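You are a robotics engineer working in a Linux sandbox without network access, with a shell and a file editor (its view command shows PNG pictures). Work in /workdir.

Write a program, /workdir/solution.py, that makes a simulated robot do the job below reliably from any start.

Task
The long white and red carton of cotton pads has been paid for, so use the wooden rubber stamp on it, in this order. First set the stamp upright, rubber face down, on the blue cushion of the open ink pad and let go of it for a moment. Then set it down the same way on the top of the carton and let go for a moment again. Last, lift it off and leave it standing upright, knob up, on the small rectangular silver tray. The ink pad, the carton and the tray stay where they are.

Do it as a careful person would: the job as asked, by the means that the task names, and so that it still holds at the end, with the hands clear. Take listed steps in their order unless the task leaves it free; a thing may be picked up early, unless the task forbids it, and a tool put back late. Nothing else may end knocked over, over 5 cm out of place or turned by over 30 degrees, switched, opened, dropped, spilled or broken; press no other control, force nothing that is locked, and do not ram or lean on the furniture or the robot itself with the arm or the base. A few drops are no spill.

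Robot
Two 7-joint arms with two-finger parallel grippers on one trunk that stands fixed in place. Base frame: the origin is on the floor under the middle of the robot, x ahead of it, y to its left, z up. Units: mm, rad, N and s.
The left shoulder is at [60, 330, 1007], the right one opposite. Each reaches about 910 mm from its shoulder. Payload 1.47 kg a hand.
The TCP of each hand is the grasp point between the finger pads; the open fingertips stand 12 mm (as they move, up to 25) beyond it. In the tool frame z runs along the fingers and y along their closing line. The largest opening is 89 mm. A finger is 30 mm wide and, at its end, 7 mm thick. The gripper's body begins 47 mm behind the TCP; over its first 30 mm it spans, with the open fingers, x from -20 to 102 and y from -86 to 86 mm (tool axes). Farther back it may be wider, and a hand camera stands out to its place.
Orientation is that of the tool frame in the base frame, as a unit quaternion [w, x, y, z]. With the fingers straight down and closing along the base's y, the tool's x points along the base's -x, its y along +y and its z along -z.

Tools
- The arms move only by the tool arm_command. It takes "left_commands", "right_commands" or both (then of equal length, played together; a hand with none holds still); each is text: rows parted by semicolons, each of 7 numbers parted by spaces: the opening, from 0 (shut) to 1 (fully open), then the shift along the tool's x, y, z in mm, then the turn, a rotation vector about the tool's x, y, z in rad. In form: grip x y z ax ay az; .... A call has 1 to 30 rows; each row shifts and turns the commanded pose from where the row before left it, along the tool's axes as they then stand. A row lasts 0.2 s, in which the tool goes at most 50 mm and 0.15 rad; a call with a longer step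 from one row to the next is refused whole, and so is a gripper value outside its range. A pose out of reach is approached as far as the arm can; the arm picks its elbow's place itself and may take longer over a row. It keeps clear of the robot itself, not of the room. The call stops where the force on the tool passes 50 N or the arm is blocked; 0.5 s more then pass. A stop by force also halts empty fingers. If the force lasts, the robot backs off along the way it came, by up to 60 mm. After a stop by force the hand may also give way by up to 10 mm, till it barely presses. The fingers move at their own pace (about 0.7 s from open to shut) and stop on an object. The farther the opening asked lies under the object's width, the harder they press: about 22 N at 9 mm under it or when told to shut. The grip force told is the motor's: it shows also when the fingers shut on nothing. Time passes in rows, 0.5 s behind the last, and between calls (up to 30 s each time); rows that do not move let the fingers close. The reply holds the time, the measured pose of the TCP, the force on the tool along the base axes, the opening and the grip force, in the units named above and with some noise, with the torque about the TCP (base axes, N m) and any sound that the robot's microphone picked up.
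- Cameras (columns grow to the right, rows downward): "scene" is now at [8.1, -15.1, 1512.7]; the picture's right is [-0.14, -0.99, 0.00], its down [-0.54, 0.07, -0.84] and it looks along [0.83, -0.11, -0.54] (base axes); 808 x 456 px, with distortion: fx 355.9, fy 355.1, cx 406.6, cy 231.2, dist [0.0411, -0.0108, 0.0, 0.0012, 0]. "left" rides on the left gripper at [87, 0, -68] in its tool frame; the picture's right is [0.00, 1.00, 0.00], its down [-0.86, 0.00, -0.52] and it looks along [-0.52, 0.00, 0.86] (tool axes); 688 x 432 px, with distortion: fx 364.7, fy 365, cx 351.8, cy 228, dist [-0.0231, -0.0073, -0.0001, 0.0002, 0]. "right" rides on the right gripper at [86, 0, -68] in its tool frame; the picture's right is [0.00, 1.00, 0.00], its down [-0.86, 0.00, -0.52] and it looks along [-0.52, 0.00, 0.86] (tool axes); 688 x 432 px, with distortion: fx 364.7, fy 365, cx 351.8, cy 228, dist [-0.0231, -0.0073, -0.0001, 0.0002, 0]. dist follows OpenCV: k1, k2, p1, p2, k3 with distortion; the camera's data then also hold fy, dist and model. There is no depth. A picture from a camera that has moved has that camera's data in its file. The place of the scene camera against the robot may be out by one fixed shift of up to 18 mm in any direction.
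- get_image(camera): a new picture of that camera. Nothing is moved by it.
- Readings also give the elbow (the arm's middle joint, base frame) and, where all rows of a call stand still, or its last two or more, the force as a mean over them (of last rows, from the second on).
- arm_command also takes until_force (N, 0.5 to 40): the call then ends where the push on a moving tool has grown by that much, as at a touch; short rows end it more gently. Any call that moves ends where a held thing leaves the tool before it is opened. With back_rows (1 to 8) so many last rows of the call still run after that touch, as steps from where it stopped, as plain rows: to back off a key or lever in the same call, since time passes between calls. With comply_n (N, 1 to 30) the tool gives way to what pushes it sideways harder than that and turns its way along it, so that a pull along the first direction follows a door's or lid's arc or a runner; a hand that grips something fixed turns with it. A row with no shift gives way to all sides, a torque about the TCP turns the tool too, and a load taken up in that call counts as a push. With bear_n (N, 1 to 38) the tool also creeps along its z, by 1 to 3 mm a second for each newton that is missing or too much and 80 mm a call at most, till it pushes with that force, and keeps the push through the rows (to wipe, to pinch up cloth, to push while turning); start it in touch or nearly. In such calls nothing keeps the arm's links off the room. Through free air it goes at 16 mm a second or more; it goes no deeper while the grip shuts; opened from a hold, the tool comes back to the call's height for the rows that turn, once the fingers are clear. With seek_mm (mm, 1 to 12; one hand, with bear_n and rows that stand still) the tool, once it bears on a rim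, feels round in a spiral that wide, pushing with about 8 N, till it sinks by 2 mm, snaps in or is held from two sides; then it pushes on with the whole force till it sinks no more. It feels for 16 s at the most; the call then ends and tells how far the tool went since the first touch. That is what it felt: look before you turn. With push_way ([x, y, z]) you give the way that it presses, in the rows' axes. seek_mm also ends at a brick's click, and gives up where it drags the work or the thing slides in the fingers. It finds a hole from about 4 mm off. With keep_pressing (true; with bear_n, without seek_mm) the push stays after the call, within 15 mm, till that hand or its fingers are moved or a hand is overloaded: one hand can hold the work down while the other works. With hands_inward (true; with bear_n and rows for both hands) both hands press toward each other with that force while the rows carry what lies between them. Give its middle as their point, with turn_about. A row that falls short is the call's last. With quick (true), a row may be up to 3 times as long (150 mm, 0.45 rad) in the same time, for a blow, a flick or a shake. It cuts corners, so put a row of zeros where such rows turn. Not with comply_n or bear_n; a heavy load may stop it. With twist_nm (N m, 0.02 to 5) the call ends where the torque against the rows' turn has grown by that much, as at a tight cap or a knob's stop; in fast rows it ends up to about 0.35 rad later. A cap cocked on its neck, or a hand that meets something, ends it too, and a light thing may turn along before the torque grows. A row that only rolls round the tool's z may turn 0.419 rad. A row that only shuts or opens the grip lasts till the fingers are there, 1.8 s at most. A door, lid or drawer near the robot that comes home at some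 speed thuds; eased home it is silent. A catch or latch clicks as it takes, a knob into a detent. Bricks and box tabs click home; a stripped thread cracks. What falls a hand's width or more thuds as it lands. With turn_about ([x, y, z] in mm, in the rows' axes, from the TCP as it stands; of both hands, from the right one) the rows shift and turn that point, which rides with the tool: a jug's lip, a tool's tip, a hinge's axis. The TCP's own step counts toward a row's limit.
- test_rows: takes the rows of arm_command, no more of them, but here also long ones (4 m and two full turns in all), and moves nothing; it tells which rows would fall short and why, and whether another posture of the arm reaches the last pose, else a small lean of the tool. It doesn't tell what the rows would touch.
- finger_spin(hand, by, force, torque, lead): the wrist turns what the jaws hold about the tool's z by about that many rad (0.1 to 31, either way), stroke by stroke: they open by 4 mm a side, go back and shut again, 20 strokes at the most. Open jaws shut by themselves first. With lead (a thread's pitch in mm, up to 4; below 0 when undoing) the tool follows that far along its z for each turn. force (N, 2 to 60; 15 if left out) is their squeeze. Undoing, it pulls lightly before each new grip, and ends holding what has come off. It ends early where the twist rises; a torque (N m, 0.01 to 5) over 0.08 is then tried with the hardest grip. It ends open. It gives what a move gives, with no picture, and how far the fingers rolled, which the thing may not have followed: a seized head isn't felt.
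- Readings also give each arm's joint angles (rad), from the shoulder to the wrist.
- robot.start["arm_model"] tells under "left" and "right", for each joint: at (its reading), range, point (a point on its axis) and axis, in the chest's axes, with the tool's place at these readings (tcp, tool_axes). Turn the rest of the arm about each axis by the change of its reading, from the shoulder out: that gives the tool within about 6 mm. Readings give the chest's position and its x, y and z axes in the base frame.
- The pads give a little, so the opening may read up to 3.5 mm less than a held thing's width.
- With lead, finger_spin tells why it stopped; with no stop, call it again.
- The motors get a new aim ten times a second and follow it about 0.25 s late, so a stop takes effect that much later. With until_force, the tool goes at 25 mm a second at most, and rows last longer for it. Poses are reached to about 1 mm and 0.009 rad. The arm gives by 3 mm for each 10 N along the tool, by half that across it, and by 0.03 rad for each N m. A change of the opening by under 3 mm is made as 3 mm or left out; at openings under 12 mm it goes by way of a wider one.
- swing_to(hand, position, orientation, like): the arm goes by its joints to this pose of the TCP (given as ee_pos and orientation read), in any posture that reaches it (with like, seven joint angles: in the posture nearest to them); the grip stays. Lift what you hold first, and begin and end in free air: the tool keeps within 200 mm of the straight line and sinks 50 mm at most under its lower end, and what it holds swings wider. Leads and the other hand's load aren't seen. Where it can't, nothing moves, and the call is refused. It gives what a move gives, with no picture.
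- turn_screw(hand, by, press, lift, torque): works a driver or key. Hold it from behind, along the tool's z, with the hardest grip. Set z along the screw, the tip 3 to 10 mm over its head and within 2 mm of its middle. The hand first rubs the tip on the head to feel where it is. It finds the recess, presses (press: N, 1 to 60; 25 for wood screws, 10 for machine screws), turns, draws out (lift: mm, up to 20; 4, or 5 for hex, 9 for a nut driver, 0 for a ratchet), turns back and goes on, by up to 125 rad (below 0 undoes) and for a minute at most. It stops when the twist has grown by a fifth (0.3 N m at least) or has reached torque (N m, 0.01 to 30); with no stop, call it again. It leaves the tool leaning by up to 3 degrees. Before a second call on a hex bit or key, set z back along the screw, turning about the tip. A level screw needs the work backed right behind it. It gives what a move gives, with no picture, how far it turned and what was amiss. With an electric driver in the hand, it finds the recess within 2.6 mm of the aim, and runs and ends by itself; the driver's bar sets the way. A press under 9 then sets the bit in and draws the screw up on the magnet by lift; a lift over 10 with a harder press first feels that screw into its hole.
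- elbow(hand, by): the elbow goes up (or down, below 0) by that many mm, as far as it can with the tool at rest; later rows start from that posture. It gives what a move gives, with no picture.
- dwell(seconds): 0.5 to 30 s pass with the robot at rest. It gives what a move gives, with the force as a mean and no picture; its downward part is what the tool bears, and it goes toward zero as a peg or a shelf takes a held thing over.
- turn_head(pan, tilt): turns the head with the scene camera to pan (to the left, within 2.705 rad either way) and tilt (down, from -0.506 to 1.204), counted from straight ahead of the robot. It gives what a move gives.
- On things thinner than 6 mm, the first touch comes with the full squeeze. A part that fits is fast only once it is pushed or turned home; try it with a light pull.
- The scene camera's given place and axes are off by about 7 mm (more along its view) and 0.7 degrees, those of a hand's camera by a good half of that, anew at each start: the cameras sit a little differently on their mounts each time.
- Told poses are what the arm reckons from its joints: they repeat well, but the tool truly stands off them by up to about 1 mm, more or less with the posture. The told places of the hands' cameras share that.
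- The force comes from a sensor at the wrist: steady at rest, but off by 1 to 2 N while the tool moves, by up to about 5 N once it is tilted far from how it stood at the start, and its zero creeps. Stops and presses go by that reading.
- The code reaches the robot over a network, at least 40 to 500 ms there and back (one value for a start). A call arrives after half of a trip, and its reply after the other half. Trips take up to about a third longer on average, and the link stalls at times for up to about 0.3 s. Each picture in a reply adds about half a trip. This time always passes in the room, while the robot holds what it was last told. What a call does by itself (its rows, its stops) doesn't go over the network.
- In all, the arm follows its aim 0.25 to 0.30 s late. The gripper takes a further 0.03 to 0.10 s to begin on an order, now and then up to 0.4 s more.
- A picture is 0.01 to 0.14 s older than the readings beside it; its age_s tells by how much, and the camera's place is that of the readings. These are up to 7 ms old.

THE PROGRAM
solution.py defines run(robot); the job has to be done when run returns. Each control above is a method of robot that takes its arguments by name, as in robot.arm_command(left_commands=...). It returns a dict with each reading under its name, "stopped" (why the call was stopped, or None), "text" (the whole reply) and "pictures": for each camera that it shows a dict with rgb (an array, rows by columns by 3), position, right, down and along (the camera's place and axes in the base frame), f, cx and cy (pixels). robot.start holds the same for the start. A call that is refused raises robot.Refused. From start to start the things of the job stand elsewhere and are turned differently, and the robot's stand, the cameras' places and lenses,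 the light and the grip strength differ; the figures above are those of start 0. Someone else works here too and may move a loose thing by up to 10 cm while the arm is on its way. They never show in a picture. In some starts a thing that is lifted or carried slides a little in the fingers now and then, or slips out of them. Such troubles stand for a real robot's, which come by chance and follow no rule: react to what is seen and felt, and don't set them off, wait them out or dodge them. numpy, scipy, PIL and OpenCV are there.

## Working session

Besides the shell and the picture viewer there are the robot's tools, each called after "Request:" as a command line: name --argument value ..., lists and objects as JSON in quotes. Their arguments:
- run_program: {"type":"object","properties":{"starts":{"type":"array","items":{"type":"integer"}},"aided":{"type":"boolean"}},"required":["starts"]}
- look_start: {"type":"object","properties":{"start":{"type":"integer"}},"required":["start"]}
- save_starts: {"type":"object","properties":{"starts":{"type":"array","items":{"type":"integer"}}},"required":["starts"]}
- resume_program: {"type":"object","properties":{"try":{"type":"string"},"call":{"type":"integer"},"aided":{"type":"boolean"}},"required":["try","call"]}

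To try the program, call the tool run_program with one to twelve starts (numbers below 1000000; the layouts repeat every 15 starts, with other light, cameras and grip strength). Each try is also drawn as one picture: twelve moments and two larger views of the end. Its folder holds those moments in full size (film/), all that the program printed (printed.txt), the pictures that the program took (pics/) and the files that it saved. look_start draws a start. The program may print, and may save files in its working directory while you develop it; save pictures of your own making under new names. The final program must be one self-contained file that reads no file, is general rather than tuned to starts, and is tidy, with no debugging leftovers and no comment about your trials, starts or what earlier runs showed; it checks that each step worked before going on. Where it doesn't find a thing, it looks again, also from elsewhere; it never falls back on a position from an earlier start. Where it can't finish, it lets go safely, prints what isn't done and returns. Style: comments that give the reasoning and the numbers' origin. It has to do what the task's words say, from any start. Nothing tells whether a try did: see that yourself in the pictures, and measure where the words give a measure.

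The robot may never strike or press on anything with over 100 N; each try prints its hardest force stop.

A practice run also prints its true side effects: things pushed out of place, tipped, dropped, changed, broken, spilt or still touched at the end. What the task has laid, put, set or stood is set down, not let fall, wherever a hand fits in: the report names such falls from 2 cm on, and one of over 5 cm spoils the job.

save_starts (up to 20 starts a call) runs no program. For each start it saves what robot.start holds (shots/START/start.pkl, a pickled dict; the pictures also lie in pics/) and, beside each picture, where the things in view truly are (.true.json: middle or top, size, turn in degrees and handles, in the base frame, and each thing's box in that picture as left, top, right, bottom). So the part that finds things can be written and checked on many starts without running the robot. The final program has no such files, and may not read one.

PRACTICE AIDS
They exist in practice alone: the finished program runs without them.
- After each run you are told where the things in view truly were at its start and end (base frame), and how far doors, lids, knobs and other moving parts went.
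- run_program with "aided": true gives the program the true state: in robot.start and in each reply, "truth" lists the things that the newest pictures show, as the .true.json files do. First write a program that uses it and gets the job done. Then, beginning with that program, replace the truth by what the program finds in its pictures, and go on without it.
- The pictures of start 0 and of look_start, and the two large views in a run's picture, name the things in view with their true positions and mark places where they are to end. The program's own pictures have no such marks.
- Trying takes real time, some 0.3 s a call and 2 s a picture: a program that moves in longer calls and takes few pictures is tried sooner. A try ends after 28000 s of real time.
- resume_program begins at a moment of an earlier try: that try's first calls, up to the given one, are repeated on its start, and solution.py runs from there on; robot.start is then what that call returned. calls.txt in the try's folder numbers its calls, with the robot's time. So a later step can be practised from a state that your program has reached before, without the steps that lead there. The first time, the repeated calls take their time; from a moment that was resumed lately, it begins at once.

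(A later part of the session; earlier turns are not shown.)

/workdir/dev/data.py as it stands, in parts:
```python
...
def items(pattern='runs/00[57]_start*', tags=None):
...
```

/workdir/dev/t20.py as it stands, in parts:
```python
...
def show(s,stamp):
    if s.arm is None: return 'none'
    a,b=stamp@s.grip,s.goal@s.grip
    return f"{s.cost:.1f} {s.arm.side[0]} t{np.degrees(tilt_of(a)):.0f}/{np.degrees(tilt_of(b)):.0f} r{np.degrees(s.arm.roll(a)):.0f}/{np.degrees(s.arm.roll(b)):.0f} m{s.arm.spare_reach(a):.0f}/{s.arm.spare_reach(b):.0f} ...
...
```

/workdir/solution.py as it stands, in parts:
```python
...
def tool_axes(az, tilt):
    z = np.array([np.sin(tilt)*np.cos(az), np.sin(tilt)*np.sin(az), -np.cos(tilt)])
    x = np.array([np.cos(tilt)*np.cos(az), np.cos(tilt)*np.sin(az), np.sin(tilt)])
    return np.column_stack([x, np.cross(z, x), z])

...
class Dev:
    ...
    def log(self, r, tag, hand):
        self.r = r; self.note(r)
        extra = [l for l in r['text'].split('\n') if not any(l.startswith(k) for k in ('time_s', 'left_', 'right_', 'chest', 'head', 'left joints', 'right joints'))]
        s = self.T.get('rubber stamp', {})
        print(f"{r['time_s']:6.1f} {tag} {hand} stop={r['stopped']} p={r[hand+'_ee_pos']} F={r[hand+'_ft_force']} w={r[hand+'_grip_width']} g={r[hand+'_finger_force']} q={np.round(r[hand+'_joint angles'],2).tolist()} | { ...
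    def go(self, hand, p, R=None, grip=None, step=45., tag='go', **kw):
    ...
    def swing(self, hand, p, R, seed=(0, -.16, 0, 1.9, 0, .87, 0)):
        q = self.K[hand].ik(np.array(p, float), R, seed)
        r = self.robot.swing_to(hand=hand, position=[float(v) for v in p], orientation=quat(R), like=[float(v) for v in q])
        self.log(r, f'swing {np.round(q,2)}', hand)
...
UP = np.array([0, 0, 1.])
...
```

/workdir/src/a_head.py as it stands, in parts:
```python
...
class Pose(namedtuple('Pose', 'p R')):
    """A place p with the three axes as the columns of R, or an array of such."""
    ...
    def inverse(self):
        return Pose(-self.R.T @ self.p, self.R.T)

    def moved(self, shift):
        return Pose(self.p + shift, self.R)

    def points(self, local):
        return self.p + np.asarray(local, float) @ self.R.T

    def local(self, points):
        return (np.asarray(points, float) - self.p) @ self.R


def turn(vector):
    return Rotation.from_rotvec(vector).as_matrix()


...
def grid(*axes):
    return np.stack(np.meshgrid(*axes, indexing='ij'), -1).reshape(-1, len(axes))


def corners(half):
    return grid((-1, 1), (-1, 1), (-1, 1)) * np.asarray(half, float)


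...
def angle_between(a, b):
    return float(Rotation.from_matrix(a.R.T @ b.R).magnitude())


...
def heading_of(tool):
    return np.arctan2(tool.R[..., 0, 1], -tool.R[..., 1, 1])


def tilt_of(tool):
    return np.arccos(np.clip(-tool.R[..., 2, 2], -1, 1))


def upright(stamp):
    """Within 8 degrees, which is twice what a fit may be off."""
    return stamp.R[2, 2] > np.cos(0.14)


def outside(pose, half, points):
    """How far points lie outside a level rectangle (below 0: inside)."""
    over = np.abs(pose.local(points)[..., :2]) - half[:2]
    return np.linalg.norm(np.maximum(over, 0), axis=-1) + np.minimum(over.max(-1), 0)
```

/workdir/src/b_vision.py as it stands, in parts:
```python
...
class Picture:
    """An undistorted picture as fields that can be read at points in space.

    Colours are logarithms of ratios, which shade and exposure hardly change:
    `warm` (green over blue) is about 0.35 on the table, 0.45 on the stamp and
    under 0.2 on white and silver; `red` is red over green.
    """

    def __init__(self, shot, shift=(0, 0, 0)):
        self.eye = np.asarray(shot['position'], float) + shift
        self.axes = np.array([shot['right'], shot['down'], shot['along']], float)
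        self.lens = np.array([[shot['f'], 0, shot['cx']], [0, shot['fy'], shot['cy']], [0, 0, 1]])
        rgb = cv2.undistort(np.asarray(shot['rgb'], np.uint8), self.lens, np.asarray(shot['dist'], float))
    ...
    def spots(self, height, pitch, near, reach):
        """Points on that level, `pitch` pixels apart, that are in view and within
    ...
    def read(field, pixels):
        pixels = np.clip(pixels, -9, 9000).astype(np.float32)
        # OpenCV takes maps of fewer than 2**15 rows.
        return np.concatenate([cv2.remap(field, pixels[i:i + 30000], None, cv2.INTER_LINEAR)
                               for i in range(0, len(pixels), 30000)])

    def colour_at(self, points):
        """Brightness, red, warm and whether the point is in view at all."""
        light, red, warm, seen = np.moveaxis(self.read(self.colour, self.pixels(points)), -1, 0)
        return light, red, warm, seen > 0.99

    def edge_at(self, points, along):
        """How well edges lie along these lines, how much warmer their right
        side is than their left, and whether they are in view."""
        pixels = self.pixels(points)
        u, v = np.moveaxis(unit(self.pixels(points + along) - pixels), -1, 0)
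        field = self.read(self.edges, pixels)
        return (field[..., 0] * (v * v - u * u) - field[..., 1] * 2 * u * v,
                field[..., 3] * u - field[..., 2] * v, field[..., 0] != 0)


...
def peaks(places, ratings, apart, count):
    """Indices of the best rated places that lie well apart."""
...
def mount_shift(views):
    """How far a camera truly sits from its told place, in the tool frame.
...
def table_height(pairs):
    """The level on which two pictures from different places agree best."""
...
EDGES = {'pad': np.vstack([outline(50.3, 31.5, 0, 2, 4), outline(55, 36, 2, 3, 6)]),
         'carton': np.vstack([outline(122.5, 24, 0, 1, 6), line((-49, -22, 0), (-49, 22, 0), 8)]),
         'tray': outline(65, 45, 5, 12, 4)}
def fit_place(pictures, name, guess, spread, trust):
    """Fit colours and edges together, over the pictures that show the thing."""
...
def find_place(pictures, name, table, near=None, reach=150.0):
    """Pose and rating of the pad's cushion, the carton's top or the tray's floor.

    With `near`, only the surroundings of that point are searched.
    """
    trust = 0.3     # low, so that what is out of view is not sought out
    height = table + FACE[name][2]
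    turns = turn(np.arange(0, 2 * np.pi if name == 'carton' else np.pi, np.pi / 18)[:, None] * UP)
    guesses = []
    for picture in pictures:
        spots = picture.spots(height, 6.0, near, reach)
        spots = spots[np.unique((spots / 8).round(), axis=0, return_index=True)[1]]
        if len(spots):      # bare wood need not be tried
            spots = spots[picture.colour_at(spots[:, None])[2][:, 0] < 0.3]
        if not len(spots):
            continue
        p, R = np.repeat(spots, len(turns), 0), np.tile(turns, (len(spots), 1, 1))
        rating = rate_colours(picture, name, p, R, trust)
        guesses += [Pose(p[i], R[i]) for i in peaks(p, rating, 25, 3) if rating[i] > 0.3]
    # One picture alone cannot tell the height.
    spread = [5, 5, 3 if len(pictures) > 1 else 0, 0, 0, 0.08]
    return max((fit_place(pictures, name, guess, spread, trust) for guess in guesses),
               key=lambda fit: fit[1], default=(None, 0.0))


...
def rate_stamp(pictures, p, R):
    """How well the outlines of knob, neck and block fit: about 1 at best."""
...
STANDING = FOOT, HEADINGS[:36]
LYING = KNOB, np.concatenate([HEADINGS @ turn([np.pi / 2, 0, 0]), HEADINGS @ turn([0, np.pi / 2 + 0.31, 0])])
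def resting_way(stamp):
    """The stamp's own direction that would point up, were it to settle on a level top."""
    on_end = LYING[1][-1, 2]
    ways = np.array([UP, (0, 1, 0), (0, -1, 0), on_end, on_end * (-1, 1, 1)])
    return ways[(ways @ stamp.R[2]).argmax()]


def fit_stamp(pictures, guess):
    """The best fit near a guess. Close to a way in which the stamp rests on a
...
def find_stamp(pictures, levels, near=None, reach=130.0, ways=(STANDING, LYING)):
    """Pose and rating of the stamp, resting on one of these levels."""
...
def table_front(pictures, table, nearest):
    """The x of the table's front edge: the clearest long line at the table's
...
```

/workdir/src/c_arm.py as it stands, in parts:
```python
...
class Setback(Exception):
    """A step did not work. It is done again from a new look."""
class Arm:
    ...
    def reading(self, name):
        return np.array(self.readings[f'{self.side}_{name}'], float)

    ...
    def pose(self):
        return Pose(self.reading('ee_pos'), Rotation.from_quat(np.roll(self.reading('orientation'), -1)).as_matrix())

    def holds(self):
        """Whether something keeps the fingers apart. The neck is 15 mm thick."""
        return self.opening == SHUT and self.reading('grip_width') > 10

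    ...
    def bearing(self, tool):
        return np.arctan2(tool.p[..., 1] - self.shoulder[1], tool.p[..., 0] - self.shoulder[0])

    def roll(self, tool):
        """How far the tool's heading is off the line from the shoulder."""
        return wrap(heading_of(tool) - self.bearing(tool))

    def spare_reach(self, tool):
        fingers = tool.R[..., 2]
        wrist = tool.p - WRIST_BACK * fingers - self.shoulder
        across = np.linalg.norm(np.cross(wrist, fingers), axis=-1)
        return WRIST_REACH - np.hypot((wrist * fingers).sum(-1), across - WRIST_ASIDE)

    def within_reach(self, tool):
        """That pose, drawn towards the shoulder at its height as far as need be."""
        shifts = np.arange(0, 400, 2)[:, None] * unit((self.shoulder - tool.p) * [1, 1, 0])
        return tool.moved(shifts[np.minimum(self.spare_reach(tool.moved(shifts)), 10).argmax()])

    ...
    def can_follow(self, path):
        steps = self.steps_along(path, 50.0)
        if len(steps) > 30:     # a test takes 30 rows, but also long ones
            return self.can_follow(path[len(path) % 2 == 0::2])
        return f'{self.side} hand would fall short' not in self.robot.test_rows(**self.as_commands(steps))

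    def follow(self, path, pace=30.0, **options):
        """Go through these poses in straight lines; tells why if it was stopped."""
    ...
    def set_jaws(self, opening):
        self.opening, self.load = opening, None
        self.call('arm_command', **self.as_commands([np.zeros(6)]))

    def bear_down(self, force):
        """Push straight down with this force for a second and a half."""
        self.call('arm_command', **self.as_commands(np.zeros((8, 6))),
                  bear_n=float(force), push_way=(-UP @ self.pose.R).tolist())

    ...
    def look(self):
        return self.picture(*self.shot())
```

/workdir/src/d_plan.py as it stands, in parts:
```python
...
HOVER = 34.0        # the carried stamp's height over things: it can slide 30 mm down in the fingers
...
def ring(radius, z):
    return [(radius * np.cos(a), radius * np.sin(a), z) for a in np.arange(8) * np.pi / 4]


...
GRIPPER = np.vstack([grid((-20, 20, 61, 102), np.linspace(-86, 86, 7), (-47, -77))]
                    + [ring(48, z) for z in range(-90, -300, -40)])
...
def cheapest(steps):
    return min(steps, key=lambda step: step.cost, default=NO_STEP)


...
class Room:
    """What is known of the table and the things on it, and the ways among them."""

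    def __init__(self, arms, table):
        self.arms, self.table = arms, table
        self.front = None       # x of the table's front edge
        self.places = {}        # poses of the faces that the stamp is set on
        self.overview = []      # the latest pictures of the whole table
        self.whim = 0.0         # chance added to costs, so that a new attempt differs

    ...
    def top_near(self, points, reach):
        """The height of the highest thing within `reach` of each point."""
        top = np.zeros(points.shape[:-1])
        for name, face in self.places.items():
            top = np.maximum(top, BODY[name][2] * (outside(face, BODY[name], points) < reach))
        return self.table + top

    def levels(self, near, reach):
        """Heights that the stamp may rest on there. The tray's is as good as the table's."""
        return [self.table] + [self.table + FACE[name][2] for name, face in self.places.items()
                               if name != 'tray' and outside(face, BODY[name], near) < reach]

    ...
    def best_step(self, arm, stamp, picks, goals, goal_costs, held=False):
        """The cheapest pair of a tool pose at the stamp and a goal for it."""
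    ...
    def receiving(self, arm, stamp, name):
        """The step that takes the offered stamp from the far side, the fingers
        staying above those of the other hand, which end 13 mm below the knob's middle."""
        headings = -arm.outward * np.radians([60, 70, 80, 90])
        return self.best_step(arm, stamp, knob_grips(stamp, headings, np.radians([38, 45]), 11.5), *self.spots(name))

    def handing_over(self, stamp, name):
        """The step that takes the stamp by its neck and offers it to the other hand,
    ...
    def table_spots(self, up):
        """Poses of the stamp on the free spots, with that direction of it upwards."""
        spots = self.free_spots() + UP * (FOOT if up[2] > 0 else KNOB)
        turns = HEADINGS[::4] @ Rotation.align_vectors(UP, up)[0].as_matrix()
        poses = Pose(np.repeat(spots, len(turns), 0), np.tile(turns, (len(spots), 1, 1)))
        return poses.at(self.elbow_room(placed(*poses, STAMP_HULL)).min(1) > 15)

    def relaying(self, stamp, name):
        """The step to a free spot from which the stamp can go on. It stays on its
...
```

```bash
cd /workdir; cat > src/e_job.py <<'E'


# --------------------------------------------------------------------- job

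TITLES = {'pad': 'the ink pad', 'carton': 'the carton', 'tray': 'the tray'}
# Ratings about midway between those of the thing itself and of its best look-alike.
SURE = {'pad': 0.72, 'carton': 0.45, 'tray': 0.8, 'stamp': 0.3}
# Pairs of places (x and y to the hand's own side) to survey the table from.
# The first pair covers all within reach; the others see behind things.
VIEWS = [((540, 380), (660, 170)), ((560, 600), (700, 400)), ((480, 170), (720, 270))]
VIEW_HEIGHT = 1150.0    # above where the hands start, so clear of the table
VIEW_TILT = 0.54        # with this tilt a hand's camera looks straight down
SWING_HEIGHT = 220.0    # over the table: carton, stamp, fingertips and a swing's 50 mm of sag


def backed(tool, distance):
    return tool.moved(-distance * tool.R[:, 2])


def not_below(tool, height):
    return tool.moved(max(height - tool.p[2], 0) * UP)


class Job:
    def __init__(self, robot):
        readings = dict(robot.start)
        self.arms = [Arm(robot, side, readings) for side in HANDS]
        self.room = Room(self.arms)
        self.stamp = None       # its pose; None while it has to be looked for
        self.last_seen = None   # the point to begin looking from
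        self.taken_from = None

    # Moving the empty hands

    def withdraw(self, arm):
        """Back out the way the fingers came in, and rise to where the arm can swing."""
        high = self.room.table + SWING_HEIGHT
        if arm.pose.p[2] < high - 5:
            out = arm.within_reach(backed(arm.pose, 90))
            arm.follow([out, arm.within_reach(not_below(out, high))])

    def travel(self, arm, goal):
        if self.room.table is not None:
            self.withdraw(arm)
        arm.swing(arm.within_reach(goal))

    def rest(self, arm):
        """Out of the other hand's way, high above the table's edge."""
        goal = Pose(np.array([450, 420 * arm.outward, VIEW_HEIGHT]), tool_axes(0, 0.26))
        if np.linalg.norm(arm.pose.p - goal.p) > 20:
            self.travel(arm, goal)

    def vantage(self, arm, tool):
        """High behind that grip, where the camera sees the stamp and its surroundings."""
        return arm.within_reach(not_below(backed(tool, 150), max(self.room.table + SWING_HEIGHT, tool.p[2] + 130)))

    # Finding things

    def survey(self):
        """Find whatever is not known, from more and more places."""
        room = self.room
        for views in VIEWS:
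            shots = {arm: [] for arm in self.arms}
            for x, y in views:
                for arm in self.arms:
                    self.travel(arm, Pose(np.array([x, arm.outward * y, VIEW_HEIGHT]), tool_axes(0, VIEW_TILT)))
                    shots[arm].append(arm.shot())
            first = room.table is None
            if first:
                for arm in self.arms:
                    arm.mount = mount_shift([(Picture(shot), tool) for shot, tool in shots[arm]])
            pairs = [[arm.picture(*shot) for shot in shots[arm]] for arm in self.arms]
            room.overview = pairs[0] + pairs[1]
            if first:
                room.table = table_height(pairs)
            for name in FACE:
                if name not in room.places:
                    face, rating = find_place(room.overview, name, room.table)
                    if rating > SURE[name]:
                        room.places[name] = face
            if first and room.places:   # the things' own heights tell the table's to about 2 mm
                room.table = np.mean([face.p[2] - FACE[name][2] for name, face in room.places.items()])
            for levels, ways in (([room.table], [STANDING]), (room.levels(), [STANDING, LYING])):
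                if self.stamp is None:  # from this far it rates lower, and a closer look follows
                    stamp, rating = find_stamp(room.overview, levels, ways=ways)
                    self.stamp = stamp if rating > 0.8 * SURE['stamp'] else None
            missing = [TITLES[name] for name in FACE if name not in room.places] + ['the stamp'] * (self.stamp is None)
            if not missing:
                if room.front is None:
                    nearest = min(thing.p[0] for thing in (self.stamp, *room.places.values()))
                    room.front = table_front(room.overview, room.table, nearest)
                return
        raise Setback(f'Not found: {" and ".join(missing)}.')

    def search_nearby(self):
        """Look down on where the stamp was, from both sides: it bounces up to 150 mm."""
        spot, self.last_seen = self.last_seen, None
        arm = min(self.arms, key=lambda arm: np.linalg.norm(spot - arm.shoulder))
        self.rest(self.other(arm))
        pictures = []
        for side in (-70, 70):
            above = np.array([max(spot[0], self.room.front + 100) - 70, spot[1] + side, self.room.table + 240])
            self.travel(arm, Pose(above, tool_axes(0, VIEW_TILT)))
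            pictures.append(arm.look())
        self.refresh_places(pictures)
        # The carton may hide it in one of the two pictures.
        for some in (pictures, pictures[:1], pictures[1:]):
            stamp, rating = find_stamp(some, self.room.levels(spot, 250), spot, 250)
            if rating > SURE['stamp']:
                self.stamp = stamp
                return

    def unmoved(self, name, pictures):
        """Whether that thing shows where it is believed to be; half of it is enough."""
        face = self.room.places[name]
        found, rating = fit_place(pictures, name, face, [2, 2, 0, 0, 0, 0.02], trust=0.8)
        return rating > 0.75 and np.linalg.norm(found.p - face.p) < 7

    def find_again(self, name, pictures):
        face, rating = find_place(pictures, name, self.room.table, self.room.places[name].p)
        if rating > SURE[name]:
            self.room.places[name] = face
        return rating > SURE[name]

    def refresh_places(self, pictures):
        """Keep up with things that someone has moved, where most of them is in view."""
        for name, face in self.room.places.items():
            if max(picture.share_seen(face.points(EDGES[name][:, :3])) for picture in pictures) > 0.6:
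                if not self.unmoved(name, pictures):
                    self.find_again(name, pictures)

    def accept_stamp(self, fit, picture):
        """Believe a fit only if the newest picture bears it out."""
        before, found = self.stamp, fit[0]
        self.stamp, self.last_seen = None, before.p
        if found is None or rate_stamp([picture], found.p[None], found.R[None])[0] < SURE['stamp']:
            raise Setback('The stamp is not where it was expected.')
        # Half a turn makes no difference to the stamp, but to a grip planned on it.
        self.stamp = found if found.R[:, 0] @ before.R[:, 0] > 0 else Pose(found.p, found.R * [-1, -1, 1])
        return np.linalg.norm(self.stamp.p - before.p) < 20 and angle_between(self.stamp, before) < 0.3

    # Handling the stamp

    def other(self, arm):
        return self.arms[arm is self.arms[0]]

    def take(self, step, levels):
        """Close on the stamp, after a look from above and one from close by."""
        arm = step.arm
        self.travel(arm, self.vantage(arm, self.stamp @ step.grip))
        pictures = [arm.look()]
        self.refresh_places(pictures)
        if not self.accept_stamp(find_stamp(pictures, levels, self.stamp.p), pictures[-1]):
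            raise Setback('The stamp has moved.')
        arm.opening = OPEN
        arm.go(arm.within_reach(backed(self.stamp @ step.grip, 70)))
        pictures.append(arm.look())
        if not self.accept_stamp(fit_stamp(pictures, self.stamp), pictures[-1]):
            raise Setback('The stamp has moved.')
        arm.opening, pick = AJAR, self.stamp @ step.grip
        arm.go(backed(pick, 55), pace=5)
        arm.go(pick, pace=5, until_force=6)
        arm.set_jaws(SHUT)
        # The knob reads 31 mm and the neck 23; the block's length or nothing reads otherwise.
        if not 18 < arm.reading('grip_width') < 35:
            self.stamp = None
            raise Setback('The fingers did not close on the stamp.')
        load = arm.pose.inverse() @ self.stamp
        arm.load = Pose(load.p * [1, 0, 1], load.R)     # the jaws have centred it
        self.taken_from, self.stamp = self.stamp, None

    def cleared(self, arm, tool):
        """That pose, raised till stamp and hand are above all things near them. Near
        is 90 mm, since someone may have moved a thing by about that."""
        held, hand = (tool @ arm.load).points(STAMP_HULL), tool.points(GRIPPER)
        lacking = np.r_[self.room.top_near(held, 90) + HOVER - held[:, 2], self.room.top_near(hand, 90) + 15 - hand[:, 2]]
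        return tool.moved(max(lacking.max(), 0) * UP)

    def carry(self, arm, goal):
        """Bring the stamp over that pose, low and away from the table's edge, so
        that it neither falls far nor to the floor should it slip."""
        start, end = arm.pose, goal @ arm.load.inverse()
        # The wrist cannot roll through half a turn, so the shorter way round may not do.
        sweep = arm.bearing(end) + arm.roll(end) - arm.bearing(start) - arm.roll(start)
        rest = Rotation.from_matrix((turn(sweep * UP) @ start.R).T @ end.R).as_rotvec()
        length = np.linalg.norm((end.p - start.p)[:2])
        path = []
        for share in np.linspace(0, 1, int(length / 30 + (abs(sweep) + np.linalg.norm(rest)) / 0.25) + 2):
            p = start.p + share * (end.p - start.p)
            p[0] += min(max(self.room.front + 130 - p[0], 0), 0.6 * length * min(share, 1 - share))
            path.append(self.cleared(arm, Pose(p, turn(share * sweep * UP) @ start.R @ turn(share * rest))))
        # Ramps in place of steps: 20 mm from one pose to the next at most.
        heights, order = np.array([tool.p[2] for tool in path]), np.arange(len(path))
        path = [arm.within_reach(not_below(tool, (heights - 20 * np.abs(order - i)).max())) for i, tool in enumerate(path)]
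        arm.go(path[0], pace=12)
        if (tilt_of(start) > LEVEL_TILT) == (tilt_of(end) > LEVEL_TILT) and arm.can_follow(path[1:]):
            arm.go(*path[1:])
        else:   # the arm has to change its posture, which takes room
            high = self.room.table + SWING_HEIGHT + 30
            arm.go(arm.within_reach(not_below(path[0], high)))
            arm.swing(arm.within_reach(not_below(path[-1], high)))
            arm.go(path[-1])

    def set_down(self, arm, goal):
        """Feel for the top below, press lightly, let go and wait. Returns to the
        stamp's being looked at; it may have slid down, so the whole way is felt."""
        tool = goal @ arm.load.inverse()
        arm.follow([tool.moved(HOVER * UP)], pace=5, until_force=3)
        idle = arm.reading('ft_force')[2]
        # At 8 mm/s the stop's delay of 0.25 s adds 2 mm, which is 6 N at most.
        arm.follow([tool.moved(-10 * UP)], pace=1.6, until_force=3)
        arm.bear_down(max(idle + 5, 1))
        if arm.reading('ft_force')[2] < idle + 2:
            raise Setback('The stamp met nothing to stand on.')
        arm.set_jaws(OPEN)
        arm.call('dwell', seconds=1.5)
        self.stamp = goal

    def pass_on(self, giver, name):
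        """Have the other hand take the offered stamp; returns that hand's step."""
        taker = self.other(giver)
        for attempts_left in (2, 1, 0):
            self.stamp = giver.pose @ giver.load
            step = self.room.receiving(taker, self.stamp, name)
            if not step.arm:
                raise Setback('The other hand cannot take the stamp.')
            try:
                self.take(step, [self.stamp.p[2] - FOOT])
                break
            except Setback:
                if not (attempts_left and giver.holds()):
                    raise
                if self.stamp is not None:
                    giver.load = giver.pose.inverse() @ self.stamp
                taker.set_jaws(OPEN)
        giver.set_jaws(AJAR)
        giver.go(backed(giver.pose, 40), pace=15)
        self.rest(giver)
        return step

    def step_with_load(self, arm, goals, costs):
        return self.room.best_step(arm, arm.pose @ arm.load, arm.pose.at(np.newaxis), goals, costs, held=True)

    def look_again(self, arm, name, picture):
        """The stamp hides much of what is under it, so step aside to see all of it."""
        start, face = arm.pose, self.room.places[name]
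        shifts = grid(np.arange(-200, 201, 25), np.arange(-200, 201, 25), (60, 130))
        shifts = shifts[(arm.spare_reach(start.moved(shifts)) > 10) & (start.p[0] + shifts[:, 0] > self.room.front + 30)]
        wanted = face.points(np.vstack([EDGES[name][::8, :3], ring(100, 0)]))
        rating = picture.share_seen(wanted - shifts[:, None]) - np.linalg.norm(shifts, axis=1) / 1500
        for i in peaks(shifts, rating, 140, 3):
            self.carry(arm, start.moved(shifts[i]) @ arm.load)
            if self.find_again(name, [arm.look()]):
                return
        del self.room.places[name]
        raise Setback(f'Lost sight of {TITLES[name]}.')

    def deliver(self, step, name):
        """Set the held stamp on that place, making sure first that it is still there."""
        arm = step.arm
        self.carry(arm, step.goal)
        picture = arm.look()
        if not self.unmoved(name, [picture]):
            self.look_again(arm, name, picture)
            step = self.step_with_load(arm, *self.room.spots(name))
            if not step.arm:
                raise Setback(f'Someone has moved {TITLES[name]} out of reach of this grip.')
            self.carry(arm, step.goal)
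        self.set_down(arm, step.goal)

    def check_standing(self, arm, name):
        """See from two places that the stamp stands upright, all of it on that face."""
        tool, pictures = arm.pose, []
        for view in (arm.within_reach(backed(tool, 70)), self.vantage(arm, tool)):
            arm.go(view, pace=20)
            pictures.append(arm.look())
        self.refresh_places(pictures)
        self.accept_stamp(find_stamp(pictures, self.room.levels(self.stamp.p, 130), self.stamp.p), pictures[-1])
        face, rubber = self.room.places[name], self.stamp.points(corners(BLOCK * [1, 1, 0]) - FOOT * UP)
        # Fits are good to about 3 mm across and 6 mm in height.
        if not upright(self.stamp) or outside(face, FACE[name], rubber).max() > 3 or abs(face.local(rubber)[:, 2].mean()) > 10:
            raise Setback(f'The stamp does not stand well on {TITLES[name]}.')

    def stand_on(self, name):
        """Get the stamp onto that place, or else nearer. True once it stands there."""
        room = self.room
        if self.stamp is None and self.last_seen is not None:
            self.search_nearby()
        if self.stamp is None or len(room.places) < len(FACE):
            self.survey()
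        direct, offer = room.direct(self.stamp, *room.spots(name)), room.handing_over(self.stamp, name)
        step = cheapest([direct, offer])
        if not step.arm:
            step = room.relaying(self.stamp, name)
        if not step.arm:
            self.stamp, self.last_seen = None, self.stamp.p
            raise Setback(f'No grip gets the stamp to {TITLES[name]}.')
        self.rest(self.other(step.arm))
        self.take(step, room.levels(self.stamp.p, 130))
        if step is offer:
            self.carry(step.arm, step.goal)
            step = self.pass_on(step.arm, name)
        elif step is not direct:
            self.carry(step.arm, step.goal)
            self.set_down(step.arm, step.goal)
            return False
        self.deliver(step, name)
        self.check_standing(step.arm, name)
        return True

    # After a setback

    def put_aside(self, arm):
        """Set the held stamp back, or on a free spot, or at worst straight down."""
        options = [self.taken_from.at(np.newaxis)] + [self.room.table_spots(up) for up in (resting_way(self.taken_from), UP)]
        for goals in options:
            step = self.step_with_load(arm, goals, np.zeros(len(goals.p)))
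            if step.arm:
                self.carry(arm, step.goal)
                return self.set_down(arm, step.goal)
        self.lower_and_release(arm)

    def lower_and_release(self, arm):
        arm.follow([arm.pose.moved((self.room.table - arm.pose.p[2]) * UP)], pace=3, until_force=3)
        self.stamp, self.last_seen = None, arm.pose.p
        arm.set_jaws(OPEN)

    def free_hands(self, put_down):
        """Open the hands, having `put_down` see to the stamp if one still holds it."""
        for arm in sorted(self.arms, key=lambda arm: arm.load is not None and arm.holds()):
            if arm.load is not None and arm.holds():
                put_down(arm)
            elif arm.load is not None:
                self.stamp, self.last_seen = None, arm.pose.p
            if arm.opening < OPEN:
                arm.set_jaws(OPEN)
            if self.room.table is not None:
                self.withdraw(arm)


def run(robot):
    job = Job(robot)
    to_do = ['pad', 'carton', 'tray']
    for _ in range(20):     # three rounds if all goes well
        try:
            job.free_hands(job.put_aside)
            if job.stand_on(to_do[0]):
                print(f'The stamp stands on {TITLES[to_do.pop(0)]}.')
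                job.room.whim = 0.0
        except Setback as setback:
            print(setback)
            job.room.whim += 0.5
        if not to_do:
            break
    for last_step in (lambda: job.free_hands(job.lower_and_release), *(lambda arm=arm: job.rest(arm) for arm in job.arms)):
        try:
            last_step()
        except Setback as setback:
            print(setback)
    if to_do:
        print(f'Not done: standing the stamp on {" and then on ".join(TITLES[name] for name in to_do)}.')
E
python3 - <<'E'
d=open('/workdir/src/d_plan.py').read()
d=d.replace('''    def __init__(self, arms, table):
        self.arms, self.table = arms, table
''','''    def __init__(self, arms):
        self.arms = arms
        self.table = None       # z of the table's top
''')
d=d.replace('''    def levels(self, near, reach):''','''    def levels(self, near=np.zeros(3), reach=np.inf):''')
open('/workdir/src/d_plan.py','w').write(d)
b=open('/workdir/src/b_vision.py').read()
b=b.replace('''    def edge_at(self, points, along):''','''    def share_seen(self, points):
        return self.colour_at(np.reshape(points, (-1, *points.shape[-2:])))[3].mean(1).reshape(points.shape[:-2])

    def edge_at(self, points, along):''')
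open('/workdir/src/b_vision.py','w').write(b)
E
cat > dev/tail.py <<'E'


# ======================= development only =======================
import builtins, json, time, traceback
def print(*a):
    builtins.print(*a, file=open('log.txt', 'a'))
    if a and not str(a[0]).startswith(' '): builtins.print(*a)
def _r(v, n=0): return np.round(np.asarray(v, float), n).tolist()
def _pose(P): return None if P is None else (_r(P.p, 1), 'yaw', round(float(np.degrees(np.arctan2(P.R[1, 0], P.R[0, 0]))), 1), 'lean', round(float(np.degrees(np.arccos(np.clip(P.R[2, 2], -1, 1)))), 1))
_call = Arm.call
def call(self, control, **kw):
    try: return _call(self, control, **kw)
    finally:
        r = self.readings; T = self.pose
        extra = [l for l in r['text'].split('\n') if l and not l.startswith(('time_s', 'left_', 'right_', 'chest', 'head'))]
        n = kw.get(self.side + '_commands', '').count(';') + 1
        print(f"  {r['time_s']:6.1f} {self.side[0]} {control[:5]}{n} {[k for k in kw if k in ('until_force', 'bear_n')] or ''} p={_r(T.p, 1)} h{np.degrees(heading_of(T)):.0f} t{np.degrees(tilt_of(T)):.0f} F={_r(self.reading('ft_force'), 1)} w={self.reading('grip_width')} g={self.reading('finger_force')} q={_r(self.reading('joint angles'), 2)}", str(extra)[:200] if extra else '')
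Arm.call = call
_meta = []
_shot = Arm.shot
def shot(self):
    r = self.robot.get_image(camera=self.side)
    keep = [t for t in r.get('truth', []) if t['name'] in ('rubber stamp', 'ink pad', 'cotton pad carton', 'silver tray')]
    _meta.append(dict(cam=self.side, tag=traceback.extract_stack()[-3].name, truth=keep, width=float(self.reading('grip_width')), pos=_r(self.pose.p, 2), quat=_r(self.reading('orientation'), 4), mount=_r(self.mount, 2),
                      load=None if self.load is None else [self.load.p.tolist(), self.load.R.tolist()]))
    json.dump(_meta, open('meta.json', 'w'))
    print('   pic', len(_meta) + 2, _meta[-1]['tag'], [(t['name'][:6], t.get('centre', t.get('top')), t['yaw'], t.get('tilt')) for t in keep if t['name'] != 'ink pad' or 'top' in t] or '')
    return r['pictures'][self.side], self.pose
Arm.shot = shot
def _spy(name, show):
    f = globals()[name]
    def g(*a, **k):
        t = time.process_time(); out = f(*a, **k); print('    ', name, show(a, out), f'{time.process_time() - t:.1f}s'); return out
    globals()[name] = g
_spy('find_stamp', lambda a, o: (len(a[0]), _pose(o[0]), round(o[1], 2)))
_spy('find_place', lambda a, o: (a[1], len(a[0]), _pose(o[0]), round(o[1], 2)))
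_spy('mount_shift', lambda a, o: _r(o, 1))
_spy('table_height', lambda a, o: o)
_spy('table_front', lambda a, o: (o, a[1]))
_un = Job.unmoved
def unmoved(self, name, pictures):
    face = self.room.places[name]
    found, rating = fit_place(pictures, name, face, [2, 2, 0, 0, 0, 0.02], trust=0.8)
    out = _un(self, name, pictures); print('     unmoved', name, out, round(rating, 2), _r(found.p - face.p, 1)); return out
Job.unmoved = unmoved
_acc = Job.accept_stamp
def accept_stamp(self, fit, picture):
    print('     accept', _pose(fit[0]), round(fit[1], 2), fit[0] and round(float(rate_stamp([picture], fit[0].p[None], fit[0].R[None])[0]), 2))
    return _acc(self, fit, picture)
Job.accept_stamp = accept_stamp
_take = Job.take
def take(self, step, levels):
    a, b = self.stamp @ step.grip, step.goal @ step.grip
    print(f"  TAKE {step.arm.side} cost {step.cost:.1f} tilt {np.degrees(tilt_of(a)):.0f}/{np.degrees(tilt_of(b)):.0f} roll {np.degrees(step.arm.roll(a)):.0f}/{np.degrees(step.arm.roll(b)):.0f} goal {_pose(step.goal)}")
    return _take(self, step, levels)
Job.take = take
E
cat > dev/build.sh <<'E'
#!/bin/bash
cd /workdir; cat src/[a-y]_*.py > solution.py
for f in "$@"; do cat dev/$f.py >> solution.py; done
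python3 -c "import ast;ast.parse(open('solution.py').read())"; wc -l solution.py
E
chmod +x dev/build.sh; dev/build.sh tail; python3 -m pyflakes solution.py 2>&1 | head
```

```text
1313 solution.py
python3.13: No module named pyflakes
```

Request:
run_program --starts '[6,9]' --aided true

```text
start 6: the program ran to its end; ended at 244 s after 113 calls; force stops 0; side effects: none; picture: runs/009_start6/film.png
truly, at the start (base frame, mm): rubber stamp middle [618.0, -351.0, 839.0], turned 43.0 degrees; ink pad top [577.0, -17.0, 814.0], turned -65.0 degrees; cotton pad carton middle [615.0, -565.0, 831.0], turned 70.0 degrees; silver tray top [618.0, 283.0, 804.0], turned -99.0 degrees; ink pad middle [610.0, -2.0, 808.0], turned -65.0 degrees
truly, at the end (base frame, mm): rubber stamp middle [618.0, 282.0, 843.0], turned 95.0 degrees; ink pad top [577.0, -17.0, 814.0], turned -65.0 degrees; cotton pad carton middle [615.0, -566.0, 831.0], turned 70.0 degrees; silver tray top [618.0, 283.0, 804.0], turned -99.0 degrees; silver display tray middle [618.0, 283.0, 804.0], turned -99.0 degrees
truly, parts that move: spray bottle trigger turns from 0 (shut) to 20 (open) degrees: -0 at the start, -0 to -0 on the way, -0 at the end; coil winder crank turns from 0 (shut) to 360 (open) degrees: 0 at the start, 0 to 0 on the way, 0 at the end; copper wire reel turns from 0 (shut) to 360 (open) degrees: 0 at the start, 0 to 0 on the way, 0 at the end
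The stamp stands on the ink pad.
The stamp stands on the carton.
The right hand did not arrive: out of reach.
The right hand did not arrive: out of reach.
The stamp stands on the tray.

start 9: the program ran to its end; ended at 165 s after 85 calls; force stops 0; side effects: none; picture: runs/009_start9/film.png
truly, at the start (base frame, mm): rubber stamp middle [697.0, -170.0, 839.0], turned -108.0 degrees; ink pad top [518.0, -113.0, 814.0], turned -81.0 degrees; cotton pad carton middle [682.0, -460.0, 831.0], turned -108.0 degrees; silver tray top [628.0, 391.0, 804.0], turned 76.0 degrees; ink pad middle [554.0, -107.0, 808.0], turned -81.0 degrees
truly, at the end (base frame, mm): rubber stamp middle [631.0, 391.0, 843.0], turned 61.0 degrees; ink pad top [518.0, -113.0, 814.0], turned -81.0 degrees; cotton pad carton middle [682.0, -460.0, 831.0], turned -108.0 degrees; silver tray top [628.0, 391.0, 804.0], turned 76.0 degrees; silver display tray middle [628.0, 391.0, 804.0], turned 76.0 degrees; spray bottle trigger middle [815.0, 611.0, 1025.0], turned to -0.0 degrees (shut 0.0, open 20.0)
truly, parts that move: spray bottle trigger turns from 0 (shut) to 20 (open) degrees: -0 at the start, -0 to -0 on the way, -0 at the end; punch case lid turns from 0 (shut) to 105 (open) degrees: -0 at the start, -0 to -0 on the way, -0 at the end; coil winder crank turns from 0 (shut) to 360 (open) degrees: 0 at the start, 0 to 0 on the way, 0 at the end; copper wire reel turns from 0 (shut) to 360 (open) degrees: 0 at the start, 0 to 0 on the way, 0 at the end
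The stamp stands on the ink pad.
The stamp stands on the carton.
The stamp stands on the tray.
```

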